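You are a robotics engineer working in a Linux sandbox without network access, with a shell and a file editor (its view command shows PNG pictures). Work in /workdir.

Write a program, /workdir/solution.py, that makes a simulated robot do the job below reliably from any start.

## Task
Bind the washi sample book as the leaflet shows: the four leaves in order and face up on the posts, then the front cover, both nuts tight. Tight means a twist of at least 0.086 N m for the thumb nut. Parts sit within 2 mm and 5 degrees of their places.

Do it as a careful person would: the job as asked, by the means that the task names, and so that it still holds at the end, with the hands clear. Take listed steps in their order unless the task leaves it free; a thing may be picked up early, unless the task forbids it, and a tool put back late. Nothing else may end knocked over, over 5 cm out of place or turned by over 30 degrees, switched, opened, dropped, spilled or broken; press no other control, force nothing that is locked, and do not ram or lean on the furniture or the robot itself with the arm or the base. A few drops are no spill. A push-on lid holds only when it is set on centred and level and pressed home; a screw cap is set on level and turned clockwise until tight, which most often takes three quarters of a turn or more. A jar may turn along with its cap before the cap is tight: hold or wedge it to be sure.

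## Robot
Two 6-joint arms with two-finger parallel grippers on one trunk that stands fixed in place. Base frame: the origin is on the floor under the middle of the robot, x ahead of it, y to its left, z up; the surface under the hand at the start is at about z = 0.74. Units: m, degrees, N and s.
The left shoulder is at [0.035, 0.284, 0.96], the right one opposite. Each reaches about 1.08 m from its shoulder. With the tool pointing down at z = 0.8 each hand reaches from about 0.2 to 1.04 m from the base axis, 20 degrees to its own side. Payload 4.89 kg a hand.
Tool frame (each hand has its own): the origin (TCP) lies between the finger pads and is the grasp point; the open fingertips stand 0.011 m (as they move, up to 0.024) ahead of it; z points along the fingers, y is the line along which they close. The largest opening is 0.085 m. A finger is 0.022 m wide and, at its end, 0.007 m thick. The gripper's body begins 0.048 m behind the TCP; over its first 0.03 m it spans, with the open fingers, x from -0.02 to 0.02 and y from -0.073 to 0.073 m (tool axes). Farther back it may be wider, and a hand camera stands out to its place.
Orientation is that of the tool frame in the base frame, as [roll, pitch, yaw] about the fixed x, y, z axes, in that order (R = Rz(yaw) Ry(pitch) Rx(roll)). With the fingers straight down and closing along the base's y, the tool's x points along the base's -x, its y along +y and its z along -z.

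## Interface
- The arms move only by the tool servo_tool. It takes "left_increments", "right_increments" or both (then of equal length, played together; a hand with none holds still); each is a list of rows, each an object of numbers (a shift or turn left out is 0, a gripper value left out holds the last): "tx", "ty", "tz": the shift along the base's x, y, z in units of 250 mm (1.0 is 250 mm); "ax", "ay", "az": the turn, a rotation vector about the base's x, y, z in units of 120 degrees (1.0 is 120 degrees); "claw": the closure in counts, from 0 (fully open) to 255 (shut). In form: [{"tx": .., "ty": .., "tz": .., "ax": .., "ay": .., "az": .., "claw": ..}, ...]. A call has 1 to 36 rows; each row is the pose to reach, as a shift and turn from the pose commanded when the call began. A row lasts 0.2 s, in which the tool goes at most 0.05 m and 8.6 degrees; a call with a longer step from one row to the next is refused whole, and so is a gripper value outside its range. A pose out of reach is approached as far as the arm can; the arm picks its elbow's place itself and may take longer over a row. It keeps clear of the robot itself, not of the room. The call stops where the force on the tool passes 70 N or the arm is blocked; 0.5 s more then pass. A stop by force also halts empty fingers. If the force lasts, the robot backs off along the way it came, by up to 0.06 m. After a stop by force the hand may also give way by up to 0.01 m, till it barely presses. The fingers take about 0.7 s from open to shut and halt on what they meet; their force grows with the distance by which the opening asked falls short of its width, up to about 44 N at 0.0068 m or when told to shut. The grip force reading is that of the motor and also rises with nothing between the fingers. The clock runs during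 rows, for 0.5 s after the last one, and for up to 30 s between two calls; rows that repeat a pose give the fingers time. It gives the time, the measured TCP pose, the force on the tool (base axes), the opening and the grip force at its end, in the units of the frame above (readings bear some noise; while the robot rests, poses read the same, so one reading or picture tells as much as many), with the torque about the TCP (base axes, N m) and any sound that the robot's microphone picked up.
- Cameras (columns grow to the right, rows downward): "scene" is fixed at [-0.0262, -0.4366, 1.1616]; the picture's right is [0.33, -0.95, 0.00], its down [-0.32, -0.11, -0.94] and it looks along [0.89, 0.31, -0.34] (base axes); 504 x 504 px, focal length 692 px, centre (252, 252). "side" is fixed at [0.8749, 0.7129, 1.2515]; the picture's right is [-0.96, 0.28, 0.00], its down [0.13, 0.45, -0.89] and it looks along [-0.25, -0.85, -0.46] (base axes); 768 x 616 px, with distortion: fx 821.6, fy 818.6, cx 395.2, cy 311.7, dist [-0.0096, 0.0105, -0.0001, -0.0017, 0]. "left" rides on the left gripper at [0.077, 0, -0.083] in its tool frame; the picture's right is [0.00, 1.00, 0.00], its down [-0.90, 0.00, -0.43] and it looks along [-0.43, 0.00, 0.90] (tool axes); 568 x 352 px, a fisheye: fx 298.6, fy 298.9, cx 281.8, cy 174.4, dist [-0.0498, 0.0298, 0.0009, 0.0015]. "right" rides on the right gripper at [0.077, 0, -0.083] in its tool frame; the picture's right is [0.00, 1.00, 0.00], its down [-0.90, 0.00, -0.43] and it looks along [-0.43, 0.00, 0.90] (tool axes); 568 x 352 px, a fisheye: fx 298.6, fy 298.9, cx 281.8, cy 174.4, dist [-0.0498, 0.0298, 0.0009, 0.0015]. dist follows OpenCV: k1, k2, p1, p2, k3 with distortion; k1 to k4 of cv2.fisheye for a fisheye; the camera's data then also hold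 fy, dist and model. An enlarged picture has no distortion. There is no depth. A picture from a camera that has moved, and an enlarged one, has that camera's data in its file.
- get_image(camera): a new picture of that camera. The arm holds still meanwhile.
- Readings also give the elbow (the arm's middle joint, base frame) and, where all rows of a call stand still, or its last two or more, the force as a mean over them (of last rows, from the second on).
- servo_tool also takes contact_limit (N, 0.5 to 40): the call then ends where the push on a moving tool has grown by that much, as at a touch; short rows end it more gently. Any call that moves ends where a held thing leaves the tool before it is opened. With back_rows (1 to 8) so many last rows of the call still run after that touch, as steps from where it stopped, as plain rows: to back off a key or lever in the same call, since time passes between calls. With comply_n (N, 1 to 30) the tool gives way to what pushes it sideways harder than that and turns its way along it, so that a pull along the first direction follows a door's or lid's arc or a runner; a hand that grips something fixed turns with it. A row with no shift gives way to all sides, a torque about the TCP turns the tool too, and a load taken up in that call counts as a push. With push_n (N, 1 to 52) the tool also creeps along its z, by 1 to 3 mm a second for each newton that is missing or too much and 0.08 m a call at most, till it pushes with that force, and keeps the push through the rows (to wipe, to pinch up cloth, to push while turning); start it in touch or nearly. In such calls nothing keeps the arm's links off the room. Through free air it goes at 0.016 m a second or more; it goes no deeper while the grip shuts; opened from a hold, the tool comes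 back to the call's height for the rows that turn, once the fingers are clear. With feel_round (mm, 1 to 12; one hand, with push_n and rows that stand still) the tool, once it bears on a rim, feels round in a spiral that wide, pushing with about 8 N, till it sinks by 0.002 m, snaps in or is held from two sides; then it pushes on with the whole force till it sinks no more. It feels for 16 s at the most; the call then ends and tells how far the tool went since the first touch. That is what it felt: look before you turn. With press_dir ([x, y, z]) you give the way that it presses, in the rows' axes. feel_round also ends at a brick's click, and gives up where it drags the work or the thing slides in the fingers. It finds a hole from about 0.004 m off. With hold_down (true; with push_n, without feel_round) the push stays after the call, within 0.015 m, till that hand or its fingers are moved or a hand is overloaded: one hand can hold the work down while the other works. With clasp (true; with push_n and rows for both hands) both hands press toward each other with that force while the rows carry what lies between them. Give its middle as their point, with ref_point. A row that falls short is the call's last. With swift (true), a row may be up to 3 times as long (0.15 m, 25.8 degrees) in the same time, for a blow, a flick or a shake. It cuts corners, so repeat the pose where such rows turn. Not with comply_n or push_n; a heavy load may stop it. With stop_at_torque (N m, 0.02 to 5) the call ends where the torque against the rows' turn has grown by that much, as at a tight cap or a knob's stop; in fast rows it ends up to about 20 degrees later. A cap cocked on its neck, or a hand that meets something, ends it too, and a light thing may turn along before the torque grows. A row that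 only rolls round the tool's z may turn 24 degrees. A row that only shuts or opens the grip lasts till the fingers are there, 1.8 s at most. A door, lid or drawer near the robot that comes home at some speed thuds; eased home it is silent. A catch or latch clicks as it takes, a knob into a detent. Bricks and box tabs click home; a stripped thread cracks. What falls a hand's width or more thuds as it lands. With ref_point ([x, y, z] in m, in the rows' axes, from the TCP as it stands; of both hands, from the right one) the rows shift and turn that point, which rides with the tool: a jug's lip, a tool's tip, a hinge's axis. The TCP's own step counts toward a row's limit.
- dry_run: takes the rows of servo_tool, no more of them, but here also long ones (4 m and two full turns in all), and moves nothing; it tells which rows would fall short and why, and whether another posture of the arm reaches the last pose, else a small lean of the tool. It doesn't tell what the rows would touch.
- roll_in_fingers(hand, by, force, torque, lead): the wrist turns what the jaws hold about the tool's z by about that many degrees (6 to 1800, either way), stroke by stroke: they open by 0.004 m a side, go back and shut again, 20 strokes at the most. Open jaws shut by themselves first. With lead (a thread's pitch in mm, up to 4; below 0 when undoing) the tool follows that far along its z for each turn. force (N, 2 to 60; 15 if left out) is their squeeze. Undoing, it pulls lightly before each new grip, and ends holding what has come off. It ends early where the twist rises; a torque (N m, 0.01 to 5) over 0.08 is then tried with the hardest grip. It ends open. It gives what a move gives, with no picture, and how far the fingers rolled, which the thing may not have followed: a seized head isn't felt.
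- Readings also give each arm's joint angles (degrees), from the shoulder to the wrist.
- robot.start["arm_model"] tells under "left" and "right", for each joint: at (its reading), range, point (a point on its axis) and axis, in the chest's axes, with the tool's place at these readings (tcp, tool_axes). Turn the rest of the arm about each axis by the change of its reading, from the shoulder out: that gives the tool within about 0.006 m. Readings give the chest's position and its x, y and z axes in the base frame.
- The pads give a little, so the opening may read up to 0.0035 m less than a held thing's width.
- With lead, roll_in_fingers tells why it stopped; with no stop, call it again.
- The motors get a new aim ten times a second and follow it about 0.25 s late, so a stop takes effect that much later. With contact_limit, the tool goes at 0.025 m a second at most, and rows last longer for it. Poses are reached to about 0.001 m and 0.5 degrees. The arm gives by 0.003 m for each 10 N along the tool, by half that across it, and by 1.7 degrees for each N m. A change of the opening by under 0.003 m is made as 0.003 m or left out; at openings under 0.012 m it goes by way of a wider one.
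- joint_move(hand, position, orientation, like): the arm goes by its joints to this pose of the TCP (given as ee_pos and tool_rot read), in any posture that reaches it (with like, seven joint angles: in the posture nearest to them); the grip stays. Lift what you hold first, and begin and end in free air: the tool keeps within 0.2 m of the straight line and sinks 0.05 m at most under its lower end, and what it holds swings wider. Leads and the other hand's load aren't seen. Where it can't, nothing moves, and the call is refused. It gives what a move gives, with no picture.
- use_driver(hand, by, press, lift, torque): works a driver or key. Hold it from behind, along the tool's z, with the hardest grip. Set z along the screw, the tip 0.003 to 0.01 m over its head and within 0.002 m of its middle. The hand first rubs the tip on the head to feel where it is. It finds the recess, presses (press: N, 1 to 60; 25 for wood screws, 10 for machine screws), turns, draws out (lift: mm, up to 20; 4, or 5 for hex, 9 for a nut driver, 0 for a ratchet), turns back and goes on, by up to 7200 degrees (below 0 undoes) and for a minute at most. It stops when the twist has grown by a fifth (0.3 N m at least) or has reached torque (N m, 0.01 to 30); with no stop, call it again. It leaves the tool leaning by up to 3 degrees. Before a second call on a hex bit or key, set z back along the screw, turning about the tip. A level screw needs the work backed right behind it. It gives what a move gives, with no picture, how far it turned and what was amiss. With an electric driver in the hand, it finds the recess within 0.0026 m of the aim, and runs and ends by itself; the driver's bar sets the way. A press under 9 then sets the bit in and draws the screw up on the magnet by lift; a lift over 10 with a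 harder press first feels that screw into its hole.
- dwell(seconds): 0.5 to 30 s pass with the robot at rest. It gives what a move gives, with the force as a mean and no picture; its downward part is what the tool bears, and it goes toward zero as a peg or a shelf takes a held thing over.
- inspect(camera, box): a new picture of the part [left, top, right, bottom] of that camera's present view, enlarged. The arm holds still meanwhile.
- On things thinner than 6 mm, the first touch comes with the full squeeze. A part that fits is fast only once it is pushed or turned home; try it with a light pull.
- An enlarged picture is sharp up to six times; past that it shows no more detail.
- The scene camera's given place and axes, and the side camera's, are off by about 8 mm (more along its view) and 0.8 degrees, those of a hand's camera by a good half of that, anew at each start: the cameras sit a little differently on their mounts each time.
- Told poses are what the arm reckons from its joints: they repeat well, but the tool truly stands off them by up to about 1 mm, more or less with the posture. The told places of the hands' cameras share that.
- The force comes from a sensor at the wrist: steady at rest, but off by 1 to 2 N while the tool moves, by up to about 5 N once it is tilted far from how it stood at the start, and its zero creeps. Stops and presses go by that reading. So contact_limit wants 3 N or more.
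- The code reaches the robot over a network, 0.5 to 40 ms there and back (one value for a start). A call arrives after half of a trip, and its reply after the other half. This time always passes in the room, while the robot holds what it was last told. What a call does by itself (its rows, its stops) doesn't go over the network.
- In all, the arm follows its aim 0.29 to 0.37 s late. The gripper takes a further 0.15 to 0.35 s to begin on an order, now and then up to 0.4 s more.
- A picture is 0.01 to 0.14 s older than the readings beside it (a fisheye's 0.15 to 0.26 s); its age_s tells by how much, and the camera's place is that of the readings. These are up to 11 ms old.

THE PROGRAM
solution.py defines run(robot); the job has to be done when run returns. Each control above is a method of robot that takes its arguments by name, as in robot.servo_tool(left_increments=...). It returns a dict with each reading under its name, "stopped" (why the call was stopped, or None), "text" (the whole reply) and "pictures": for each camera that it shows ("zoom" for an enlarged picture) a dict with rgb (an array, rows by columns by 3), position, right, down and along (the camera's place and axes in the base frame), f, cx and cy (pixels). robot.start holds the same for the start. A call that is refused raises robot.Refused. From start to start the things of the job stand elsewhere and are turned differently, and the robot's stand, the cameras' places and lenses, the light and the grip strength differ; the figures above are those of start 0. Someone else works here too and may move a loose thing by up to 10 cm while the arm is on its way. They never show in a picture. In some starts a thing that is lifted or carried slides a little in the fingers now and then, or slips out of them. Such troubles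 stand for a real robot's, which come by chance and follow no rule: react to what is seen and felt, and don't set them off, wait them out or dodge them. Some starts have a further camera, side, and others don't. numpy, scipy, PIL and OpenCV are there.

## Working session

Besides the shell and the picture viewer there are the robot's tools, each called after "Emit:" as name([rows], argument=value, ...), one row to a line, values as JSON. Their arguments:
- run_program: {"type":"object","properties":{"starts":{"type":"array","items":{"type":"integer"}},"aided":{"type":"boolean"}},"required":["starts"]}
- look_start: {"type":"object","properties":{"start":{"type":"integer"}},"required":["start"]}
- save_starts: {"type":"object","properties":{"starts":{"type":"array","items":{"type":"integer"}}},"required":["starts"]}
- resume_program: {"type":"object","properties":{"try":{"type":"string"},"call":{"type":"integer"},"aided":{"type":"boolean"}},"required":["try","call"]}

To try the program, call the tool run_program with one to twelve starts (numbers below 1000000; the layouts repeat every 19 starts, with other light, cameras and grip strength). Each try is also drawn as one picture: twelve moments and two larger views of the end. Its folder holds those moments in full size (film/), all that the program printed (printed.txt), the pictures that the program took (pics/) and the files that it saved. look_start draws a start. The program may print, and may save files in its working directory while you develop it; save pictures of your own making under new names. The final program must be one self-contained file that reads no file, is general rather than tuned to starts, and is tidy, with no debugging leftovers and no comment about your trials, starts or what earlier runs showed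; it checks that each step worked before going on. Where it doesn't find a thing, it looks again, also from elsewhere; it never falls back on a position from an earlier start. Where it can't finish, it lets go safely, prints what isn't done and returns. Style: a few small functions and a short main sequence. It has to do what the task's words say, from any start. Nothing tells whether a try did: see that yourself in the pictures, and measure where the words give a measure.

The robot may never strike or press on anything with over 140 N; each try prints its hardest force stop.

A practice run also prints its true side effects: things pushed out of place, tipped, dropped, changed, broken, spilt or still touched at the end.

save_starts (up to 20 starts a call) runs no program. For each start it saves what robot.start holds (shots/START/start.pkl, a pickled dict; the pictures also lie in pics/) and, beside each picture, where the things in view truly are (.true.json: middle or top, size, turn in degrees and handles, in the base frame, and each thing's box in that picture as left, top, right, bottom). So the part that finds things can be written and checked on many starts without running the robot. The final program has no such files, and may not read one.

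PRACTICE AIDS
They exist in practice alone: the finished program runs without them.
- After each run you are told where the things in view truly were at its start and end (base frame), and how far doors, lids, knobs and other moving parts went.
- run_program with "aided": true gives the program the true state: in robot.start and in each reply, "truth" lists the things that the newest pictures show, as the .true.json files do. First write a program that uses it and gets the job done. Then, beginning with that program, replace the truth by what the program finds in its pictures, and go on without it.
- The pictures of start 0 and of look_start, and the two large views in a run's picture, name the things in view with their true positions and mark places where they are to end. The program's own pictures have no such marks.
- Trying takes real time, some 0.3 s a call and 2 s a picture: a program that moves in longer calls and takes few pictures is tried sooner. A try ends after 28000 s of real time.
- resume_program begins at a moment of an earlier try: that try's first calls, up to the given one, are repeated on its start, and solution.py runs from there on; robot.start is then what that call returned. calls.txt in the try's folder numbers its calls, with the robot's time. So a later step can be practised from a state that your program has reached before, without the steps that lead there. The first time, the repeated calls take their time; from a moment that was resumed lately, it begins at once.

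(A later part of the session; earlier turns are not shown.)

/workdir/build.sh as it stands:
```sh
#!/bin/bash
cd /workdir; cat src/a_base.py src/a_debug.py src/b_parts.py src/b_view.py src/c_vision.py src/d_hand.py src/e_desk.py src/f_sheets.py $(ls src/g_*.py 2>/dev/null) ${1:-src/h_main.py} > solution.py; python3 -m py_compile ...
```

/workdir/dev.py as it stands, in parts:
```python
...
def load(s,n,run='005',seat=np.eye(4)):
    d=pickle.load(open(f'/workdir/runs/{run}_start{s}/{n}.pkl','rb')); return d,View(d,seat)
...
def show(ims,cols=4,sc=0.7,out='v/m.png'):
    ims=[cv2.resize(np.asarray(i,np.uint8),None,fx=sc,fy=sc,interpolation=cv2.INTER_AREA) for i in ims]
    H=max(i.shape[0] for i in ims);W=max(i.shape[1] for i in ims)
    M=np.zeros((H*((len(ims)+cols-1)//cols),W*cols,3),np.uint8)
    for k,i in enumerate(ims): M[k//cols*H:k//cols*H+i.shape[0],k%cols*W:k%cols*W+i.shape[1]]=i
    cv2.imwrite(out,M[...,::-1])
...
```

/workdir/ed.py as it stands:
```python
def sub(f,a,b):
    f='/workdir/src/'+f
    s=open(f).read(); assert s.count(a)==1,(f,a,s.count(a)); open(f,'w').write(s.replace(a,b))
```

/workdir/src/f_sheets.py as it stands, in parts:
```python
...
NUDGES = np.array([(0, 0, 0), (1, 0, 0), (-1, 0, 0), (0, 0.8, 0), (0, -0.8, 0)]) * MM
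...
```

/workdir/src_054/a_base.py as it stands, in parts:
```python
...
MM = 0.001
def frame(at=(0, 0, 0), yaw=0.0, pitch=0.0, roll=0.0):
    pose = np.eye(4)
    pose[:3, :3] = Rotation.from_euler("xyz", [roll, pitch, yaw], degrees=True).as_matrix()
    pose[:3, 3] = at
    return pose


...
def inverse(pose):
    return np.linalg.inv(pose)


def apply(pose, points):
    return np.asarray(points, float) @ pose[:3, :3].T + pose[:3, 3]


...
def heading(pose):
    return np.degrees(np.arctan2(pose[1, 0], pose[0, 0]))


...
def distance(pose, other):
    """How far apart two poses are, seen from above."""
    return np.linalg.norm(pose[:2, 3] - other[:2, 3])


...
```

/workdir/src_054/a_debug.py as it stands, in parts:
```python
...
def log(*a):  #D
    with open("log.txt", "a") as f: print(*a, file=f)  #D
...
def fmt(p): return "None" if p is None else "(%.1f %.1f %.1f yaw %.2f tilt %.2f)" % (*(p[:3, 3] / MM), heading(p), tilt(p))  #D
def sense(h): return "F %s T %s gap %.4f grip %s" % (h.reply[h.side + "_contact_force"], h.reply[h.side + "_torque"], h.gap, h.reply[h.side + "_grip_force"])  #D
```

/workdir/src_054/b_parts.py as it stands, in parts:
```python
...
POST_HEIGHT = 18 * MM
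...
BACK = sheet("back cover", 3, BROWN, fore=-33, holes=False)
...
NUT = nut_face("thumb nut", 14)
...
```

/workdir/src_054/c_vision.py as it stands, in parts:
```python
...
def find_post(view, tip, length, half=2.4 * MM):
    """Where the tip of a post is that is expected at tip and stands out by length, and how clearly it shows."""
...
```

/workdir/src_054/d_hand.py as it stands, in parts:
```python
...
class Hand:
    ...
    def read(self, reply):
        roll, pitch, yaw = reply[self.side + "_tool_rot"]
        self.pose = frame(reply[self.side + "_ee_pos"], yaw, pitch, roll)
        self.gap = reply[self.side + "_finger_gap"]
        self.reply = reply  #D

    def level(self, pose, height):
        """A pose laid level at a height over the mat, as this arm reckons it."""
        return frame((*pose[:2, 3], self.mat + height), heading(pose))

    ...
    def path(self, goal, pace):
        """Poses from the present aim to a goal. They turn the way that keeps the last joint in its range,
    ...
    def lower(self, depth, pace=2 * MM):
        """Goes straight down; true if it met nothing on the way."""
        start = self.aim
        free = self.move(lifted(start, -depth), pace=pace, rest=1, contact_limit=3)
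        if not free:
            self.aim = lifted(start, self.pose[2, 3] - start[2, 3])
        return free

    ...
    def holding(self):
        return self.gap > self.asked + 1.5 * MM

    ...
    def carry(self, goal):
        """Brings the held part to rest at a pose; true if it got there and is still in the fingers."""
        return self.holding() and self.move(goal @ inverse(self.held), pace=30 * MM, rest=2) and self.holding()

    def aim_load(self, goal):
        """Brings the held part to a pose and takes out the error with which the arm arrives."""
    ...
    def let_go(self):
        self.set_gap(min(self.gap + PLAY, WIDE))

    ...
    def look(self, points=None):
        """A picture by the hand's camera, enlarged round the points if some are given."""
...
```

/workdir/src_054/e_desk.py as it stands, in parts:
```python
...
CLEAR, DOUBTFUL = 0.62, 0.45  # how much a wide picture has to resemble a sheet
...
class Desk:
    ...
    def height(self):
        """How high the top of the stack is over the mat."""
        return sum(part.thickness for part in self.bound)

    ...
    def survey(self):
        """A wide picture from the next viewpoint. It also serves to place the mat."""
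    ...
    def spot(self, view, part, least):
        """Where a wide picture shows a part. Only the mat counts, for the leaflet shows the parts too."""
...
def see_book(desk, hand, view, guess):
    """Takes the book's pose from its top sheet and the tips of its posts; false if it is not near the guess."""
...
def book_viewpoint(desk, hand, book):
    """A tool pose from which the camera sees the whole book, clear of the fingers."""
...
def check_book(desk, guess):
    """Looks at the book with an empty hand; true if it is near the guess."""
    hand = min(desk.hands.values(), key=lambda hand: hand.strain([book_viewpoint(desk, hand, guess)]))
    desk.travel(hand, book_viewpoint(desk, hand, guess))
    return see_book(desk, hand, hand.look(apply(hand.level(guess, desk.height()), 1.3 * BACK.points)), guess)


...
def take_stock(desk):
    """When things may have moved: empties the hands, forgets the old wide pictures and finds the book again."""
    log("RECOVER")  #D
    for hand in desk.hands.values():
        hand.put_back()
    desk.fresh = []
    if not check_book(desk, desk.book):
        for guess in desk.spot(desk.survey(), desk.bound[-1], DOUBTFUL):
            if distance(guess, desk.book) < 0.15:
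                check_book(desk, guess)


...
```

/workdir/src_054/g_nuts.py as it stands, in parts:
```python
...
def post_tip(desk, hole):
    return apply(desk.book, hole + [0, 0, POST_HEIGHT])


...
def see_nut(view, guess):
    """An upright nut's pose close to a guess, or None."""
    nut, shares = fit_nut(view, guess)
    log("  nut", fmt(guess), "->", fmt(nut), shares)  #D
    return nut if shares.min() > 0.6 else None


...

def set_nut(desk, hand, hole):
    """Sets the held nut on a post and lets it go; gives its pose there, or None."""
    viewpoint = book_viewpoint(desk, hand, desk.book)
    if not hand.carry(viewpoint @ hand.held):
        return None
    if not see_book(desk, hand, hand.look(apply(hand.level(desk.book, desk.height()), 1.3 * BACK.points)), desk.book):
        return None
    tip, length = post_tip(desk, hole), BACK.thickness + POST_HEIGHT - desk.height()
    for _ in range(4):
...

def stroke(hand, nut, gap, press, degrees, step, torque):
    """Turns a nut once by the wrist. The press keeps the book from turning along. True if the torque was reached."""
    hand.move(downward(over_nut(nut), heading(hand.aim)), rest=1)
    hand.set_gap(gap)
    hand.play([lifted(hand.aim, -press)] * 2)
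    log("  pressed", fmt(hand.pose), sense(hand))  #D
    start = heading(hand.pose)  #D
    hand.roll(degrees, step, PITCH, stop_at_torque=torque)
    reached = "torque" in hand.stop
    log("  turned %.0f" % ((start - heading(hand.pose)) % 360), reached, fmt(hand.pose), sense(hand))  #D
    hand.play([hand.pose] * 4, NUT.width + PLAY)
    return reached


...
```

Emit:
run_program(starts=[97,98,99,100,101,102,103,104,105,106,107,108])

```text
start 97: the program ran to its end; ended at 701 s after 341 calls; force stops 0; side effects: none; picture: runs/056_start97/film.png
truly, at the start (base frame, m): back cover middle [0.646, 0.006, 0.758], turned -7.0 degrees; blue sample leaf middle [0.814, 0.126, 0.763], turned -133.0 degrees; green sample leaf middle [0.57, -0.238, 0.763], turned -138.0 degrees; yellow sample leaf middle [0.878, 0.063, 0.763], turned -137.0 degrees; pink sample leaf middle [0.75, 0.19, 0.763], turned -132.0 degrees; front cover middle [0.509, -0.177, 0.763], turned -133.0 degrees; thumb nut middle [0.478, -0.065, 0.753], turned 26.0 degrees; thumb nut middle [0.448, -0.105, 0.753], turned 162.0 degrees; short leaf rest middle [0.541, -0.209, 0.755], turned -135.0 degrees; sample book leaflet middle [0.841, -0.241, 0.873], turned -138.0 degrees; long leaf rest middle [0.817, 0.124, 0.755], turned -135.0 degrees; black work mat middle [0.636, 0.0, 0.744], turned -135.0 degrees
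truly, at the end (base frame, m): back cover middle [0.653, 0.003, 0.758], turned -4.0 degrees; blue sample leaf middle [0.653, 0.004, 0.752], turned -4.0 degrees; green sample leaf middle [0.652, 0.003, 0.754], turned -4.0 degrees; yellow sample leaf middle [0.652, 0.003, 0.756], turned -4.0 degrees; pink sample leaf middle [0.653, 0.003, 0.758], turned -4.0 degrees; front cover middle [0.652, 0.007, 0.76], turned -4.0 degrees; thumb nut middle [0.609, 0.026, 0.767], turned -34.0 degrees; thumb nut middle [0.699, 0.02, 0.767], turned 107.0 degrees; short leaf rest middle [0.542, -0.209, 0.755], turned -135.0 degrees
The book is bound and both nuts are tight.

start 98: the program ran to its end; ended at 723 s after 356 calls; force stops 0; side effects: none; picture: runs/056_start98/film.png
truly, at the start (base frame, m): back cover middle [0.763, -0.043, 0.758], turned 167.0 degrees; blue sample leaf middle [0.885, 0.056, 0.763], turned -133.0 degrees; green sample leaf middle [0.641, -0.308, 0.763], turned -138.0 degrees; yellow sample leaf middle [0.948, -0.008, 0.763], turned -137.0 degrees; pink sample leaf middle [0.821, 0.119, 0.763], turned -132.0 degrees; front cover middle [0.58, -0.248, 0.763], turned -133.0 degrees; thumb nut middle [0.526, -0.17, 0.753], turned -83.0 degrees; thumb nut middle [0.499, -0.221, 0.753], turned 133.0 degrees; short leaf rest middle [0.612, -0.279, 0.755], turned -135.0 degrees; black work mat middle [0.707, -0.071, 0.744], turned -135.0 degrees; sample book leaflet middle [0.916, -0.318, 0.873], turned -139.0 degrees; long leaf rest middle [0.887, 0.053, 0.755], turned -135.0 degrees
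truly, at the end (base frame, m): back cover middle [0.772, -0.042, 0.758], turned 174.0 degrees; blue sample leaf middle [0.772, -0.042, 0.752], turned 174.0 degrees; green sample leaf middle [0.772, -0.042, 0.754], turned 174.0 degrees; yellow sample leaf middle [0.772, -0.041, 0.756], turned 174.0 degrees; pink sample leaf middle [0.772, -0.041, 0.758], turned 174.0 degrees; front cover middle [0.771, -0.046, 0.76], turned 174.0 degrees; thumb nut middle [0.814, -0.067, 0.767], turned 170.0 degrees; thumb nut middle [0.725, -0.057, 0.767], turned 24.0 degrees; short leaf rest middle [0.612, -0.279, 0.755], turned -135.0 degrees
The book is bound and both nuts are tight.

start 99: the program ran to its end; ended at 776 s after 392 calls; force stops 0; side effects: none; picture: runs/056_start99/film.png
truly, at the start (base frame, m): back cover middle [0.738, 0.021, 0.758], turned -4.0 degrees; blue sample leaf middle [0.889, 0.151, 0.763], turned -133.0 degrees; green sample leaf middle [0.646, -0.214, 0.763], turned -138.0 degrees; yellow sample leaf middle [0.953, 0.088, 0.763], turned -137.0 degrees; pink sample leaf middle [0.825, 0.214, 0.763], turned -132.0 degrees; front cover middle [0.585, -0.153, 0.763], turned -133.0 degrees; thumb nut middle [0.559, -0.032, 0.753], turned 105.0 degrees; thumb nut middle [0.507, -0.104, 0.753], turned -135.0 degrees; short leaf rest middle [0.617, -0.185, 0.755], turned -135.0 degrees; long leaf rest middle [0.892, 0.148, 0.755], turned -135.0 degrees; black work mat middle [0.712, 0.024, 0.744], turned -135.0 degrees; sample book leaflet middle [0.948, -0.227, 0.873], turned -138.0 degrees
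truly, at the end (base frame, m): back cover middle [0.74, 0.017, 0.758], turned -2.0 degrees; blue sample leaf middle [0.741, 0.018, 0.752], turned -2.0 degrees; green sample leaf middle [0.74, 0.018, 0.754], turned -2.0 degrees; yellow sample leaf middle [0.739, 0.018, 0.756], turned -2.0 degrees; pink sample leaf middle [0.739, 0.016, 0.758], turned -2.0 degrees; front cover middle [0.74, 0.021, 0.76], turned -2.0 degrees; thumb nut middle [0.786, 0.036, 0.767], turned -140.0 degrees; thumb nut middle [0.696, 0.038, 0.767], turned -14.0 degrees; short leaf rest middle [0.617, -0.185, 0.755], turned -135.0 degrees
The book is bound and both nuts are tight.

start 100: the program ran to its end; ended at 729 s after 370 calls; force stops 0; side effects: none; picture: runs/056_start100/film.png
truly, at the start (base frame, m): back cover middle [0.683, 0.024, 0.758], turned -135.0 degrees; blue sample leaf middle [0.849, 0.162, 0.763], turned -133.0 degrees; green sample leaf middle [0.605, -0.202, 0.763], turned -138.0 degrees; yellow sample leaf middle [0.913, 0.098, 0.763], turned -137.0 degrees; pink sample leaf middle [0.785, 0.225, 0.763], turned -132.0 degrees; front cover middle [0.544, -0.142, 0.763], turned -133.0 degrees; thumb nut middle [0.513, -0.02, 0.753], turned 43.0 degrees; thumb nut middle [0.467, -0.092, 0.753], turned -135.0 degrees; short leaf rest middle [0.576, -0.173, 0.755], turned -135.0 degrees; sample book leaflet middle [0.85, -0.244, 0.873], turned -136.0 degrees; black work mat middle [0.672, 0.035, 0.744], turned -135.0 degrees; long leaf rest middle [0.852, 0.159, 0.755], turned -135.0 degrees
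truly, at the end (base frame, m): back cover middle [0.692, 0.027, 0.758], turned -136.0 degrees; blue sample leaf middle [0.692, 0.026, 0.752], turned -136.0 degrees; green sample leaf middle [0.691, 0.027, 0.754], turned -136.0 degrees; yellow sample leaf middle [0.691, 0.027, 0.756], turned -135.0 degrees; pink sample leaf middle [0.691, 0.027, 0.758], turned -136.0 degrees; front cover middle [0.694, 0.024, 0.76], turned -135.0 degrees; thumb nut middle [0.738, 0.044, 0.767], turned 29.0 degrees; thumb nut middle [0.673, -0.019, 0.767], turned -31.0 degrees; short leaf rest middle [0.577, -0.173, 0.755], turned -135.0 degrees
The book is bound and both nuts are tight.

start 101: the program ran to its end; ended at 721 s after 363 calls; force stops 0; side effects: none; picture: runs/056_start101/film.png
truly, at the start (base frame, m): back cover middle [0.661, -0.075, 0.758], turned -154.0 degrees; blue sample leaf middle [0.814, 0.056, 0.763], turned -133.0 degrees; green sample leaf middle [0.57, -0.308, 0.763], turned -138.0 degrees; yellow sample leaf middle [0.878, -0.008, 0.763], turned -137.0 degrees; pink sample leaf middle [0.75, 0.119, 0.763], turned -132.0 degrees; front cover middle [0.509, -0.248, 0.763], turned -133.0 degrees; thumb nut middle [0.46, -0.154, 0.753], turned -83.0 degrees; thumb nut middle [0.431, -0.198, 0.753], turned -135.0 degrees; black work mat middle [0.636, -0.071, 0.744], turned -135.0 degrees; short leaf rest middle [0.541, -0.279, 0.755], turned -135.0 degrees; long leaf rest middle [0.817, 0.053, 0.755], turned -135.0 degrees; sample book leaflet middle [0.836, -0.287, 0.873], turned -135.0 degrees
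truly, at the end (base frame, m): back cover middle [0.682, -0.074, 0.758], turned -150.0 degrees; blue sample leaf middle [0.682, -0.074, 0.752], turned -150.0 degrees; green sample leaf middle [0.682, -0.074, 0.754], turned -150.0 degrees; yellow sample leaf middle [0.682, -0.074, 0.756], turned -150.0 degrees; pink sample leaf middle [0.681, -0.074, 0.758], turned -150.0 degrees; front cover middle [0.683, -0.078, 0.76], turned -150.0 degrees; thumb nut middle [0.653, -0.114, 0.767], turned -170.0 degrees; thumb nut middle [0.731, -0.069, 0.767], turned 152.0 degrees; short leaf rest middle [0.542, -0.279, 0.755], turned -135.0 degrees
The book is bound and both nuts are tight.

start 102: the program ran to its end; ended at 679 s after 346 calls; force stops 0; side effects: none; picture: runs/056_start102/film.png
truly, at the start (base frame, m): back cover middle [0.711, 0.125, 0.758], turned 145.0 degrees; blue sample leaf middle [0.849, 0.232, 0.763], turned -133.0 degrees; green sample leaf middle [0.605, -0.132, 0.763], turned -138.0 degrees; yellow sample leaf middle [0.913, 0.169, 0.763], turned -137.0 degrees; pink sample leaf middle [0.786, 0.296, 0.763], turned -132.0 degrees; front cover middle [0.544, -0.071, 0.763], turned -133.0 degrees; thumb nut middle [0.513, 0.025, 0.753], turned -135.0 degrees; thumb nut middle [0.45, -0.028, 0.753], turned 45.0 degrees; short leaf rest middle [0.576, -0.103, 0.755], turned -135.0 degrees; sample book leaflet middle [0.829, -0.174, 0.873], turned -139.0 degrees; long leaf rest middle [0.852, 0.23, 0.755], turned -135.0 degrees; black work mat middle [0.672, 0.106, 0.744], turned -135.0 degrees
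truly, at the end (base frame, m): back cover middle [0.716, 0.125, 0.758], turned 147.0 degrees; blue sample leaf middle [0.717, 0.125, 0.752], turned 147.0 degrees; green sample leaf middle [0.716, 0.126, 0.754], turned 147.0 degrees; yellow sample leaf middle [0.717, 0.125, 0.756], turned 147.0 degrees; pink sample leaf middle [0.716, 0.126, 0.758], turned 147.0 degrees; front cover middle [0.714, 0.122, 0.76], turned 147.0 degrees; thumb nut middle [0.667, 0.133, 0.767], turned -51.0 degrees; thumb nut middle [0.742, 0.084, 0.767], turned 134.0 degrees; short leaf rest middle [0.577, -0.103, 0.755], turned -135.0 degrees
The book is bound and both nuts are tight.

start 103: the program ran to its end; ended at 757 s after 371 calls; force stops 0; side effects: none; picture: runs/056_start103/film.png
truly, at the start (base frame, m): back cover middle [0.672, 0.024, 0.758], turned -134.0 degrees; blue sample leaf middle [0.836, 0.165, 0.763], turned -132.0 degrees; green sample leaf middle [0.598, -0.203, 0.763], turned -137.0 degrees; yellow sample leaf middle [0.9, 0.102, 0.763], turned -136.0 degrees; pink sample leaf middle [0.771, 0.227, 0.763], turned -131.0 degrees; front cover middle [0.536, -0.144, 0.763], turned -132.0 degrees; thumb nut middle [0.484, -0.041, 0.753], turned 134.0 degrees; thumb nut middle [0.461, -0.076, 0.753], turned 98.0 degrees; short leaf rest middle [0.569, -0.175, 0.755], turned -134.0 degrees; long leaf rest middle [0.839, 0.162, 0.755], turned -134.0 degrees; sample book leaflet middle [0.894, -0.165, 0.873], turned -133.0 degrees; black work mat middle [0.66, 0.035, 0.744], turned -134.0 degrees
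truly, at the end (base frame, m): back cover middle [0.676, 0.023, 0.758], turned -134.0 degrees; blue sample leaf middle [0.676, 0.023, 0.752], turned -133.0 degrees; green sample leaf middle [0.676, 0.023, 0.754], turned -134.0 degrees; yellow sample leaf middle [0.676, 0.023, 0.756], turned -134.0 degrees; pink sample leaf middle [0.676, 0.023, 0.758], turned -134.0 degrees; front cover middle [0.679, 0.02, 0.76], turned -134.0 degrees; thumb nut middle [0.722, 0.042, 0.767], turned 119.0 degrees; thumb nut middle [0.659, -0.023, 0.767], turned 23.0 degrees; short leaf rest middle [0.569, -0.175, 0.755], turned -134.0 degrees
The book is bound and both nuts are tight.

start 104: the program ran to its end; ended at 912 s after 463 calls; force stops 0; side effects: none; picture: runs/056_start104/film.png
truly, at the start (base frame, m): back cover middle [0.639, -0.011, 0.758], turned -134.0 degrees; blue sample leaf middle [0.803, 0.129, 0.763], turned -132.0 degrees; green sample leaf middle [0.565, -0.239, 0.763], turned -137.0 degrees; yellow sample leaf middle [0.868, 0.067, 0.763], turned -136.0 degrees; pink sample leaf middle [0.738, 0.192, 0.763], turned -131.0 degrees; front cover middle [0.503, -0.179, 0.763], turned -132.0 degrees; thumb nut middle [0.47, -0.084, 0.753], turned -134.0 degrees; thumb nut middle [0.425, -0.131, 0.753], turned -134.0 degrees; short leaf rest middle [0.536, -0.211, 0.755], turned -134.0 degrees; sample book leaflet middle [0.9, -0.188, 0.873], turned -129.0 degrees; black work mat middle [0.628, 0.0, 0.744], turned -134.0 degrees; long leaf rest middle [0.806, 0.127, 0.755], turned -134.0 degrees
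truly, at the end (base frame, m): back cover middle [0.648, -0.004, 0.758], turned -134.0 degrees; blue sample leaf middle [0.648, -0.004, 0.752], turned -134.0 degrees; green sample leaf middle [0.648, -0.005, 0.754], turned -134.0 degrees; yellow sample leaf middle [0.648, -0.004, 0.756], turned -133.0 degrees; pink sample leaf middle [0.648, -0.004, 0.758], turned -133.0 degrees; front cover middle [0.651, -0.006, 0.76], turned -134.0 degrees; thumb nut middle [0.693, 0.014, 0.767], turned 158.0 degrees; thumb nut middle [0.631, -0.05, 0.767], turned 29.0 degrees; short leaf rest middle [0.536, -0.21, 0.755], turned -134.0 degrees
The book is bound and both nuts are tight.

start 105: the program ran to its end; ended at 1287 s after 627 calls; force stops 0; side effects: none; picture: runs/056_start105/film.png
truly, at the start (base frame, m): back cover middle [0.678, 0.005, 0.758], turned 7.0 degrees; blue sample leaf middle [0.819, 0.149, 0.763], turned -133.0 degrees; green sample leaf middle [0.578, -0.217, 0.763], turned -138.0 degrees; yellow sample leaf middle [0.884, 0.086, 0.763], turned -137.0 degrees; pink sample leaf middle [0.755, 0.212, 0.763], turned -132.0 degrees; front cover middle [0.517, -0.157, 0.763], turned -133.0 degrees; thumb nut middle [0.484, -0.061, 0.753], turned -135.0 degrees; thumb nut middle [0.439, -0.108, 0.753], turned -135.0 degrees; sample book leaflet middle [0.761, -0.279, 0.873], turned -136.0 degrees; short leaf rest middle [0.549, -0.188, 0.755], turned -135.0 degrees; long leaf rest middle [0.822, 0.146, 0.755], turned -135.0 degrees; black work mat middle [0.643, 0.021, 0.744], turned -135.0 degrees; till plug middle [0.841, -0.743, 0.926], turned 45.0 degrees; outlet box middle [0.841, -0.743, 0.912], turned 45.0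 degrees
truly, at the end (base frame, m): back cover middle [0.409, -0.127, 0.758], turned -126.0 degrees; blue sample leaf middle [0.409, -0.127, 0.752], turned -126.0 degrees; green sample leaf middle [0.409, -0.127, 0.754], turned -126.0 degrees; yellow sample leaf middle [0.409, -0.128, 0.756], turned -126.0 degrees; pink sample leaf middle [0.409, -0.128, 0.758], turned -126.0 degrees; front cover middle [0.412, -0.13, 0.76], turned -126.0 degrees; thumb nut middle [0.452, -0.102, 0.772], turned -18.0 degrees; thumb nut middle [0.484, -0.062, 0.753], turned 10.0 degrees; short leaf rest middle [0.549, -0.188, 0.755], turned -135.0 degrees; sample book leaflet middle [0.761, -0.279, 0.873], turned -136.0 degrees
Stopped: a nut could not be screwed tight. Not done: the first nut, the second nut.

start 106: the program ran to its end; ended at 744 s after 379 calls; force stops 0; side effects: none; picture: runs/056_start106/film.png
truly, at the start (base frame, m): back cover middle [0.649, -0.058, 0.758], turned 138.0 degrees; blue sample leaf middle [0.786, 0.036, 0.763], turned -134.0 degrees; green sample leaf middle [0.537, -0.324, 0.763], turned -139.0 degrees; yellow sample leaf middle [0.849, -0.028, 0.763], turned -138.0 degrees; pink sample leaf middle [0.723, 0.101, 0.763], turned -133.0 degrees; front cover middle [0.477, -0.263, 0.763], turned -134.0 degrees; thumb nut middle [0.447, -0.167, 0.753], turned -136.0 degrees; thumb nut middle [0.422, -0.202, 0.753], turned 35.0 degrees; black work mat middle [0.607, -0.088, 0.744], turned -136.0 degrees; long leaf rest middle [0.789, 0.034, 0.755], turned -136.0 degrees; short leaf rest middle [0.509, -0.295, 0.755], turned -136.0 degrees; sample book leaflet middle [0.903, -0.264, 0.873], turned -144.0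 degrees; till plug middle [0.841, -0.813, 0.926], turned 45.0 degrees
truly, at the end (base frame, m): back cover middle [0.663, -0.063, 0.758], turned 137.0 degrees; blue sample leaf middle [0.663, -0.063, 0.752], turned 137.0 degrees; green sample leaf middle [0.663, -0.062, 0.754], turned 137.0 degrees; yellow sample leaf middle [0.663, -0.062, 0.756], turned 137.0 degrees; pink sample leaf middle [0.663, -0.062, 0.758], turned 136.0 degrees; front cover middle [0.661, -0.065, 0.76], turned 137.0 degrees; thumb nut middle [0.683, -0.108, 0.767], turned -111.0 degrees; thumb nut middle [0.617, -0.046, 0.767], turned 61.0 degrees; short leaf rest middle [0.509, -0.295, 0.755], turned -136.0 degrees
The book is bound and both nuts are tight.

start 107: the program ran to its end; ended at 711 s after 349 calls; force stops 0; side effects: none; picture: runs/056_start107/film.png
truly, at the start (base frame, m): back cover middle [0.718, -0.082, 0.758], turned -135.0 degrees; blue sample leaf middle [0.884, 0.056, 0.763], turned -133.0 degrees; green sample leaf middle [0.641, -0.308, 0.763], turned -138.0 degrees; yellow sample leaf middle [0.948, -0.008, 0.763], turned -137.0 degrees; pink sample leaf middle [0.821, 0.119, 0.763], turned -132.0 degrees; front cover middle [0.58, -0.247, 0.763], turned -133.0 degrees; thumb nut middle [0.561, -0.139, 0.753], turned 68.0 degrees; thumb nut middle [0.537, -0.187, 0.753], turned 17.0 degrees; short leaf rest middle [0.612, -0.279, 0.755], turned -135.0 degrees; sample book leaflet middle [0.892, -0.319, 0.873], turned -131.0 degrees; black work mat middle [0.707, -0.071, 0.744], turned -135.0 degrees; long leaf rest middle [0.887, 0.053, 0.755], turned -135.0 degrees
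truly, at the end (base frame, m): back cover middle [0.728, -0.076, 0.758], turned -135.0 degrees; blue sample leaf middle [0.728, -0.077, 0.752], turned -135.0 degrees; green sample leaf middle [0.728, -0.077, 0.754], turned -135.0 degrees; yellow sample leaf middle [0.728, -0.077, 0.756], turned -135.0 degrees; pink sample leaf middle [0.728, -0.076, 0.758], turned -135.0 degrees; front cover middle [0.731, -0.079, 0.76], turned -135.0 degrees; thumb nut middle [0.71, -0.122, 0.767], turned 3.0 degrees; thumb nut middle [0.775, -0.059, 0.767], turned -37.0 degrees; short leaf rest middle [0.613, -0.279, 0.755], turned -135.0 degrees
The book is bound and both nuts are tight.

start 108: the program ran to its end; ended at 690 s after 366 calls; force stops 0; side effects: none; picture: runs/056_start108/film.png
truly, at the start (base frame, m): back cover middle [0.64, -0.053, 0.758], turned 165.0 degrees; blue sample leaf middle [0.813, 0.068, 0.763], turned -132.0 degrees; green sample leaf middle [0.574, -0.299, 0.763], turned -137.0 degrees; yellow sample leaf middle [0.878, 0.006, 0.763], turned -136.0 degrees; pink sample leaf middle [0.748, 0.131, 0.763], turned -131.0 degrees; front cover middle [0.512, -0.239, 0.763], turned -132.0 degrees; thumb nut middle [0.479, -0.12, 0.753], turned 4.0 degrees; thumb nut middle [0.434, -0.191, 0.753], turned -134.0 degrees; short leaf rest middle [0.545, -0.271, 0.755], turned -134.0 degrees; sample book leaflet middle [0.83, -0.315, 0.873], turned -140.0 degrees; black work mat middle [0.637, -0.061, 0.744], turned -134.0 degrees; long leaf rest middle [0.816, 0.065, 0.755], turned -134.0 degrees
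truly, at the end (base frame, m): back cover middle [0.648, -0.055, 0.758], turned 170.0 degrees; blue sample leaf middle [0.648, -0.054, 0.752], turned 170.0 degrees; green sample leaf middle [0.648, -0.054, 0.754], turned 170.0 degrees; yellow sample leaf middle [0.649, -0.054, 0.756], turned 170.0 degrees; pink sample leaf middle [0.648, -0.054, 0.758], turned 170.0 degrees; front cover middle [0.648, -0.058, 0.76], turned 170.0 degrees; thumb nut middle [0.689, -0.083, 0.767], turned 60.0 degrees; thumb nut middle [0.6, -0.066, 0.767], turned -73.0 degrees; short leaf rest middle [0.545, -0.27, 0.755], turned -134.0 degrees
The book is bound and both nuts are tight.
```

```bash
cd /workdir && ./st.sh 056_start105 056_start104 056_start99; awk '/nutgrip/{f=1} f' runs/056_start105/log.txt | grep -v "^  *\(aim\)" | cut -c1-190 | head -90
```

```text
== 056_start105
call(0.18) calr(0.3) low14.0 low11.4 slide(-0,2,2deg) low9.8 SLIP@178.7 R | pink l180/18@52 MISS PUSH-0.,-30.,-5.0,0 R | pink l180/18@52 low5.1 low8.1 | nut h(-0.8,-0.1,17.6,1) sunk0.13 R SHORT@395.4 | nut SLIP@415.5 R SHORT@454.0 | nut R TIP90 | nut R TIP90 | nut R | nut SLIP@635.0 R SHORT@673.4 | nut SLIP@694.4 R | nut R SHORT@775.4 | nut R SLIP@801.3 | nut R SHORT@873.3 | nut R SHORT@924.5 | nut R SHORT@996.4 | nut SLIP@1020.1 R | nut R TIP0. | nut R TIP90 | nut R | nut R SHORT@1232.0 | nut R
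== 056_start104
call(0.26) calr(0.35) low-0.1 low-0.2 low-0.1 low-0.6 low13.1 low1.2 low11.7 slide(-0,1,4deg) low9.9 low10.3 low7.9 | nut h(0.2,0.1,17.0,0) sunk1.68 ....... 49T 38T 7T seat0.46 R | nut SLIP@540.0 R | nut R TIP90 | nut SLIP@593.1 R TIP0. | nut R TIP90 | nut R | nut h(-0.3,0.1,17.5,0) sunk0.33 h(-0.2,0.1,17.5,1) sunk1.78 ....... 30T 15T 13T seat0.50 R
== 056_start99
call(0.17) calr(0.32) SLIP@88.5 R | blue l180/0@-13 low13.1 low13.1 low0.4 low12.5 low9.4 SLIP@260.7 R | front r180/0@0 low3.1 | nut h(0.3,-0.0,17.1,0) sunk2.23 ....... 56T 20T 16T seat0.45 R | nut SLIP@547.0 R | nut h(0.2,-0.0,17.0,1) sunk1.95 ....... 37T 17T 21T seat0.01 R
nutgrip -154 18 0 cost 0.00
  pic 38 stands_upright right 336.3 land [-0.24  0.53 -0.3 ]
  nut (484.5 -62.2 759.5 yaw -153.84 tilt 0.00) -> (484.0 -62.5 761.7 yaw -153.85 tilt 0.64) [0.92 1.  ]
gripped nut -0.3 F [-0.2, 0.0, 0.3] T [0.03, -0.04, 0.0] gap 0.0177 grip 18.2
  pic 39 set_nut right 347.9 land [ 0.01  1.01 -0.3 ]
  measure front cover (679.3 9.0 762.5 yaw 8.44 tilt 0.00) [0.22 1.   1.   1.   0.42 0.58] like 0.85 True
  measure front cover (679.3 8.9 762.4 yaw 8.45 tilt 0.00) [0.19 1.   1.   1.   0.5  0.58] like 0.85 True
  post [0.3  0.65 0.  ] margin 1.87
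  post [0.2  0.25 0.  ] margin 1.55
  book (679.8 9.5 751.1 yaw 8.41 tilt 0.00) -> (679.5 9.4 751.4 yaw 8.21 tilt 0.00)
  pic 40 set_nut right 350.6 land [-0.22  0.7  -0.05]
  nut (634.8 3.7 786.4 yaw 98.45 tilt 0.22) -> (635.9 3.2 786.7 yaw 98.47 tilt 0.78) [0.85 1.  ]
  post [0.5 0.  0. ] margin 2.04
held (-0.8 -0.1 17.6 yaw -0.21 tilt 0.51)
   STOP right 354.6 stopped in row 6 (right hand): the force on the tool changed by as much as was asked; the commanded pose now l off [0.36 0.77 5.37] F [-0.3, 0.1, 0.1] T [0.02, -0.04, 0.0
set sunk 0.13 [ 0.91 -0.15] F [-0.3, 0.1, 0.1] T [0.02, -0.04, 0.01] gap 0.0177 grip 17.8
  pic 41 set_nut right 356.7 land [ 0.17  0.65 -0.03]
  nut (635.8 3.6 786.4 yaw 98.31 tilt 0.35) -> (635.7 4.5 783.6 yaw 98.25 tilt 0.29) [0.81 1.  ]
  post [ 1.55 -2.4   0.  ] margin 1.17
RECOVER
   STOP right 365.5 stopped in row 11 (right hand): the force on the tool changed by as much as was asked; the commanded pose now  off [-0.18  0.4  21.45] F [-0.1, 0.0, -0.3] T [0.02, -0.06,
  pic 42 check_book right 372.6 land [-0.12  1.26  0.2 ]
  measure front cover (679.5 9.4 762.5 yaw 8.21 tilt 0.00) [0. 0. 0. 0. 0. 0.] like 0.12 False
  pic 43 survey right 375.6 land [ 0.2  1.  -0.5]
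mat (642.9 21.2 748.5 yaw 45.00 tilt 0.00)
spot front cover [('(482.2 -17.3 759.5 yaw 115.00 tilt 0.00)', 0.76), ('(864.1 275.6 759.5 yaw 155.00 tilt 0.00)', 0.57)]
  pic 44 look_down right 381.0 land [-0.47  0.85 -0.39]
  grooves 0.00
  below [] None
  pic 45 look_down right 382.3 land [-0.14  0.83 -0.49]
  grooves 0.00
  below [] None
  pic 46 look_down right 384.4 land [-0.2   0.29 -0.69]
  grooves 0.00
  below [] None
  pic 47 look_down left 393.9 land [-0.58 -0.27  0.14]
  grooves 0.00
  below [] None
spot thumb nut [('(438.6 -108.2 759.5 yaw 45.00 tilt 0.00)', 0.77), ('(520.6 -106.8 759.5 yaw 45.00 tilt 0.00)', 0.51)]
   STOP left 395.4 SHORT off [ -2.18   0.53 -34.1 ] F [0.1, -1.7, -2.6] T [0.27, 0.13, -0.03] gap 0.0853 grip 0.1
  pic 48 look_down right 403.1 land [-0.55  0.68 -0.09]
  grooves 0.01
  below ['(439.6 -108.2 759.5 yaw 0.00 tilt 0.00)'] None
nutgrip -156 18 0 cost 0.00
  pic 49 stands_upright right 406.5 land [-0.28  1.19 -0.6 ]
  nut (439.6 -108.2 759.5 yaw -156.43 tilt 0.00) -> (438.4 -108.3 761.1 yaw -156.42 tilt 0.77) [0.94 1.  ]
gripped nut -0.3 F [-0.4, -0.4, -0.1] T [0.05, -0.06, -0.01] gap 0.0177 grip 17.8
   STOP right 415.5 stopped in row 5 (right hand): the held thing left the tool; the commanded pose is now the measured one off [-181.42  -52.74   -6.2 ] F [-0.9, -0.2, -0.5] T [0.01, -0.11,
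RECOVER
  pic 50 check_book right 420.0 land [-0.12 -0.54 -0.5 ]
  measure front cover (679.3 10.7 762.5 yaw 8.25 tilt 0.00) [0.   0.01 0.   0.   0.   0.  ] like 0.13 False
  pic 51 survey left 429.1 land [0.7 0.2 0.4]
mat (642.9 21.2 747.9 yaw 45.00 tilt 0.00)
spot front cover [('(491.8 -9.6 758.9 yaw 115.00 tilt 0.00)', 0.53)]
  pic 52 look_down right 437.4 land [-0.03  0.09  0.11]
  grooves 0.07
  below [] None
  pic 53 look_down right 440.8 land [-0.24 -0.47  0.31]
  grooves 0.00
  below [] None
  pic 54 look_down right 442.9 land [ 0.   -0.61  0.51]
  grooves 0.00
  below [] None
  pic 55 look_down left 452.4 land [-1.18  0.93  0.14]
  grooves 0.00
  below [] None
spot thumb nut []
   STOP left 454.0 SHORT off [ -2.28   1.23 -32.8 ] F [0.4, -1.4, -2.6] T [0.23, 0.17, -0.03] gap 0.0853 grip 0.1
  pic 56 survey right 460.7 land [0.1 0.3 0.5]
mat (642.9 21.2 748.5 yaw 45.00 tilt 0.00)
spot thumb nut [('(452.7 -101.1 759.5 yaw 45.00 tilt 0.00)', 0.74)]
  pic 57 look_down right 464.5 land [ 0.03 -0.34 -0.09]
  grooves 0.16
  below [] None
  pic 58 survey left 473.1 land [ 0.1 -0.2  0.1]
mat (642.9 21.2 747.9 yaw 45.00 tilt 0.00)
spot thumb nut [('(449.9 -102.5 758.9 yaw 45.00 tilt 0.00)', 0.62), ('(470.4 -80.6 758.9 yaw 45.00 tilt 0.00)', 0.56)]
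  pic 59 look_down right 480.8 land [-0.25 -0.42 -0.19]
  grooves 0.27
  collar [np.float64(0.0), np.float64(0.6666666666666666)]
  below [] (448.7 -96.4 757.5 yaw -174.30 tilt 90.00)
nutgrip -84 11 0 cost 0.04
gripped nut 0.3 F [-0.4, -0.2, -0.1] T [0.01, -0.03, 0.0] gap 0.0113 grip 19.0
RECOVER
   STOP right 500.6 stopped in row 7 (right hand): the force on the tool changed by as much as was asked; the commanded pose now l off [ 0.15  0.05 29.9 ] F [0.2, 0.3, 0.3] T [-0.01, 0.0, 0.
  pic 60 check_book right 507.7 land [-0.12 -0.44  0.1 ]
  measure front cover (680.0 6.0 762.6 yaw 8.21 tilt 0.00) [0.   0.01 0.   0.   0.   0.  ] like 0.10 False
  pic 61 survey right 513.1 land [-0.2 -0.   0.3]
mat (642.9 21.2 748.5 yaw 45.00 tilt 0.00)
spot front cover [('(480.9 -14.6 759.5 yaw 115.00 tilt 0.00)', 0.83), ('(775.7 367.7 759.5 yaw -35.00 tilt 0.00)', 0.53), ('(816.9 326.7 759.5 yaw 135.00 tilt 0.00)', 0.52)]
```

```bash
cd /workdir && python3 - <<'E'
exec(open('dev.py').read())
ims=[]
for f in ['056_start105/p040','056_start105/p041','056_start104/p*set_nut','055_start96/p*set_nut']:
    fs=sorted(glob.glob(f'runs/{f}*.pkl'))
    for g in (fs if len(fs)==1 else fs[-2:]):
        d=pickle.load(open(g,'rb')); ims.append(cv2.resize(np.asarray(d['rgb']),(400,int(400*d['rgb'].shape[0]/d['rgb'].shape[1])))); print(g)
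show(ims,3,1)
E
grep -h "^set sunk" runs/0[345]*/log.txt | awk '{print $3}' | sort -n | awk '{a[NR]=$1} END{print NR; for(i=1;i<=40;i++) printf "%s ",a[i]; print ""; print a[int(NR/2)], a[NR]}'
```

```text
runs/056_start105/p040_set_nut.pkl
runs/056_start105/p041_set_nut.pkl
runs/056_start104/p071_set_nut.pkl
runs/056_start104/p072_set_nut.pkl
runs/055_start96/p054_set_nut.pkl
runs/055_start96/p055_set_nut.pkl
202
-0.93 -0.25 -0.10 0.07 0.08 0.13 0.33 0.60 1.22 1.22 1.22 1.25 1.27 1.29 1.29 1.32 1.34 1.38 1.38 1.39 1.40 1.41 1.42 1.42 1.44 1.49 1.50 1.51 1.52 1.52 1.53 1.56 1.56 1.59 1.61 1.61 1.61 1.63 1.63 1.63 
1.82 2.65
```

View /workdir/v/m.png

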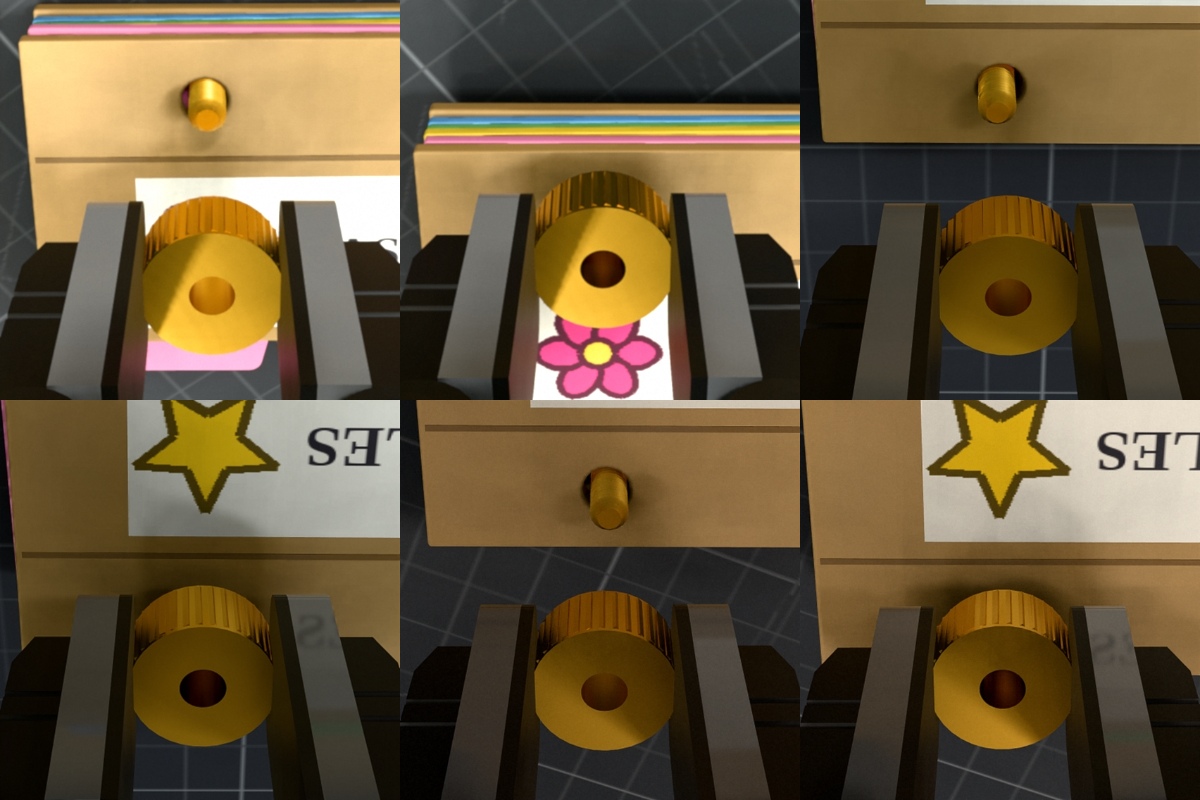

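```bash
cd /workdir && python3 - <<'E'
exec(open('dev.py').read())
import re
ims=[]
for f in sorted(glob.glob('runs/0[2-5]*/log.txt')):
    Ls=open(f).read().split('\n')
    for i,l in enumerate(Ls):
        if l.startswith('set sunk') and float(l.split()[2])<1:
            nxt=next((x for x in Ls[i+1:] if x.startswith('  pic')),None)
            print(len(ims),f.split('/')[1],l[:75],'|',nxt[:22] if nxt else None, '|', [x[:40] for x in Ls[i+1:i+5] if x.startswith('  post')])
            g=glob.glob(os.path.dirname(f)+'/p%03d_*.pkl'%int(nxt.split()[1])) if nxt else []
            if g:
                d=pickle.load(open(g[0],'rb')); im=cv2.resize(np.asarray(d['rgb']),(260,260)).copy(); cv2.putText(im,'%d %s'%(len(ims),l.split()[2]),(2,16),0,0.6,(255,255,255),2); ims.append(im)
show(ims,6,1)
E
```

```text
0 030_start24 set sunk -0.93 [ 0.31 -0.16] F [-0.5, -0.1, 0.2] T [0.05, -0.05, 0.01] gap  |   pic 31 set_nut left  | ['  post [-0.05  0.25  0.  ] margin 2.47']
1 031_start32 set sunk -0.25 [0.26 0.61] F [0.0, -0.1, 0.1] T [0.01, 0.02, 0.01] gap 0.01 |   pic 40 set_nut right | ['  post [ 0.05 -0.15  0.  ] margin 2.53']
2 038_start8 set sunk 0.08 [0.72 0.3 ] F [0.1, 0.5, -0.8] T [-0.02, -0.04, 0.0] gap 0.01 |   pic 40 set_nut left  | ['  post [-2.4  -1.95  0.  ] margin 2.41']
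3 041_start63 set sunk 0.60 [ 0.55 -0.4 ] F [0.1, 0.8, -0.9] T [-0.14, -0.02, 0.0] gap 0. |   pic 42 set_nut right | ['  post [-1.85 -0.55  0.  ] margin 2.26']
4 042_start84 set sunk -0.10 [0.66 0.06] F [-0.2, 0.0, -0.9] T [0.02, -0.07, 0.0] gap 0.0 |   pic 44 set_nut left  | ['  post [-2.1 -0.4  0. ] margin 2.31']
5 055_start96 set sunk 0.07 [ 0.52 -0.17] F [-1.3, -1.2, -0.2] T [0.24, -0.14, 0.01] gap  |   pic 55 set_nut left  | ['  post [-1.05 -0.3   0.  ] margin 2.09']
6 056_start104 set sunk 0.33 [ 0.29 -0.58] F [0.2, -0.1, 0.0] T [-0.04, 0.08, 0.01] gap 0. |   pic 72 set_nut right | ['  post [-1.4   2.15  0.  ] margin 2.19']
7 056_start105 set sunk 0.13 [ 0.91 -0.15] F [-0.3, 0.1, 0.1] T [0.02, -0.04, 0.01] gap 0. |   pic 41 set_nut right | ['  post [ 1.55 -2.4   0.  ] margin 1.17']
```

View /workdir/v/m.png

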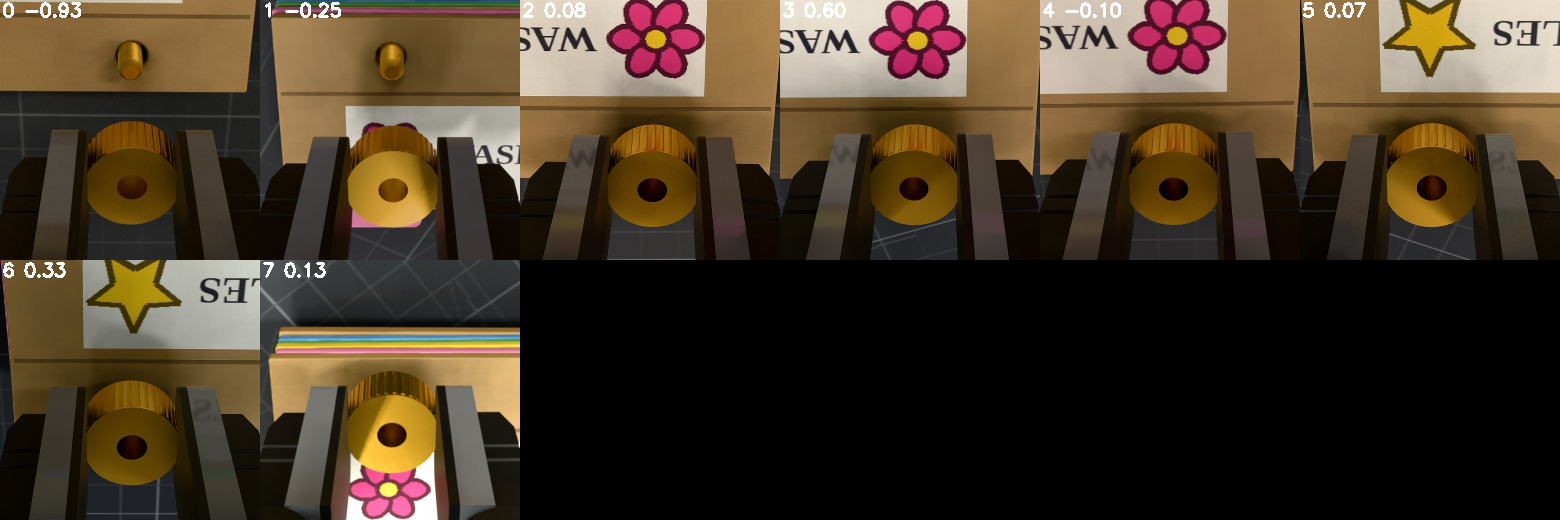

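```bash
cd /workdir && python3 - <<'E'
from ed import sub
s=open('src/g_nuts.py').read()
a=s.index('def set_nut'); b=s.index('def stroke')
s=s[:a]+'''def sight_post(desk, hand, hole):
    """Brings the held nut beside a post and measures both in one picture; gives the pose of its tip, or None."""
    viewpoint = book_viewpoint(desk, hand, desk.book)
    if not hand.carry(viewpoint @ hand.held):
        return None
    if not see_book(desk, hand, hand.look(apply(hand.level(desk.book, desk.height()), 1.3 * BACK.points)), desk.book):
        return None
    tip, length = post_tip(desk, hole), BACK.thickness + POST_HEIGHT - desk.height()
    if not hand.carry(frame(tip, heading(viewpoint)) @ frame((-16 * MM, 0, NUT.thickness + 6 * MM))):
        return None
    view = hand.look(np.r_[apply(hand.pose @ hand.held, NUT.points), tip + NUT.points])
    nut, (found, margin) = see_nut(view, hand.pose @ hand.held), find_post(view, tip, length)
    log("  post", (found - tip) / MM, "margin %.2f" % margin)  #D
    if nut is None or margin < 1.4:
        return None
    hand.held = inverse(hand.pose) @ nut @ frame(yaw=heading(viewpoint) - heading(nut))
    log("held", fmt(hand.held))  #D
    return frame(found, heading(viewpoint))


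def set_nut(desk, hand, hole):
    """Sets the held nut on a post; gives its pose there, or None. Once it has touched the post it is let go there
    in any case, for the thread may have caught, and then the book would come away with it."""
    tip = sight_post(desk, hand, hole)
    if tip is None:
        return None
    for nudge in NUDGES:
        hand.aim_load(tip @ frame(nudge + [0, 0, NUT.thickness + 2.5 * MM]))
        hand.lower(8 * MM, 1.5 * MM)
        nut = hand.pose @ hand.held
        log("set", "sunk %.2f" % ((tip[2, 3] + NUT.thickness - nut[2, 3]) / MM), (nut - tip)[:2, 3] / MM, sense(hand))  #D
        if not hand.holding():
            return None
        if nut[2, 3] < tip[2, 3] + NUT.thickness - 1 * MM:
            break
    hand.let_go()
    return nut


'''+s[b:]
open('src/g_nuts.py','w').write(s)
sub('e_desk.py','''    if not check_book(desk, desk.book):
        for guess in desk.spot(desk.survey(), desk.bound[-1], DOUBTFUL):
            if distance(guess, desk.book) < 0.15:
                check_book(desk, guess)
''','''    elsewhere = (guess for _ in range(3) for guess in desk.spot(desk.survey(), desk.bound[-1], DOUBTFUL))
    for guess in itertools.chain([desk.book], elsewhere):
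        if check_book(desk, guess):
            return
''')
E
./build.sh; cat e6.py; grep -n "inspect\|get_image" runs/056_start105/calls.txt | sed -n '36,43p' | cut -c1-150
```

```text
1262 solution.py
SEED=5
exec(open('/workdir/slippy.py').read())
exec(open('/workdir/xr.py').read())
def run(robot):
    desk=resumed(Slippy(robot,0.8,['pick_nut'],48),RUN,bound=5)
    check_book(desk,desk.book)
    try:
        for hole in HOLES: fasten(desk,hole)
        print('done')
    except (Unfinished, robot.Refused) as trouble:
        print("Not finished:", trouble); log('! ',trouble)
    for hand in desk.hands.values():
        hand.put_back(); hand.park()
RUN='024_start2'
150:150 323.3 s inspect
154:154 332.9 s inspect
157:157 336.3 s inspect
163:163 347.9 s inspect
165:165 350.6 s inspect
171:171 356.7 s inspect
178:178 372.6 s inspect
180:180 375.6 s get_image
```

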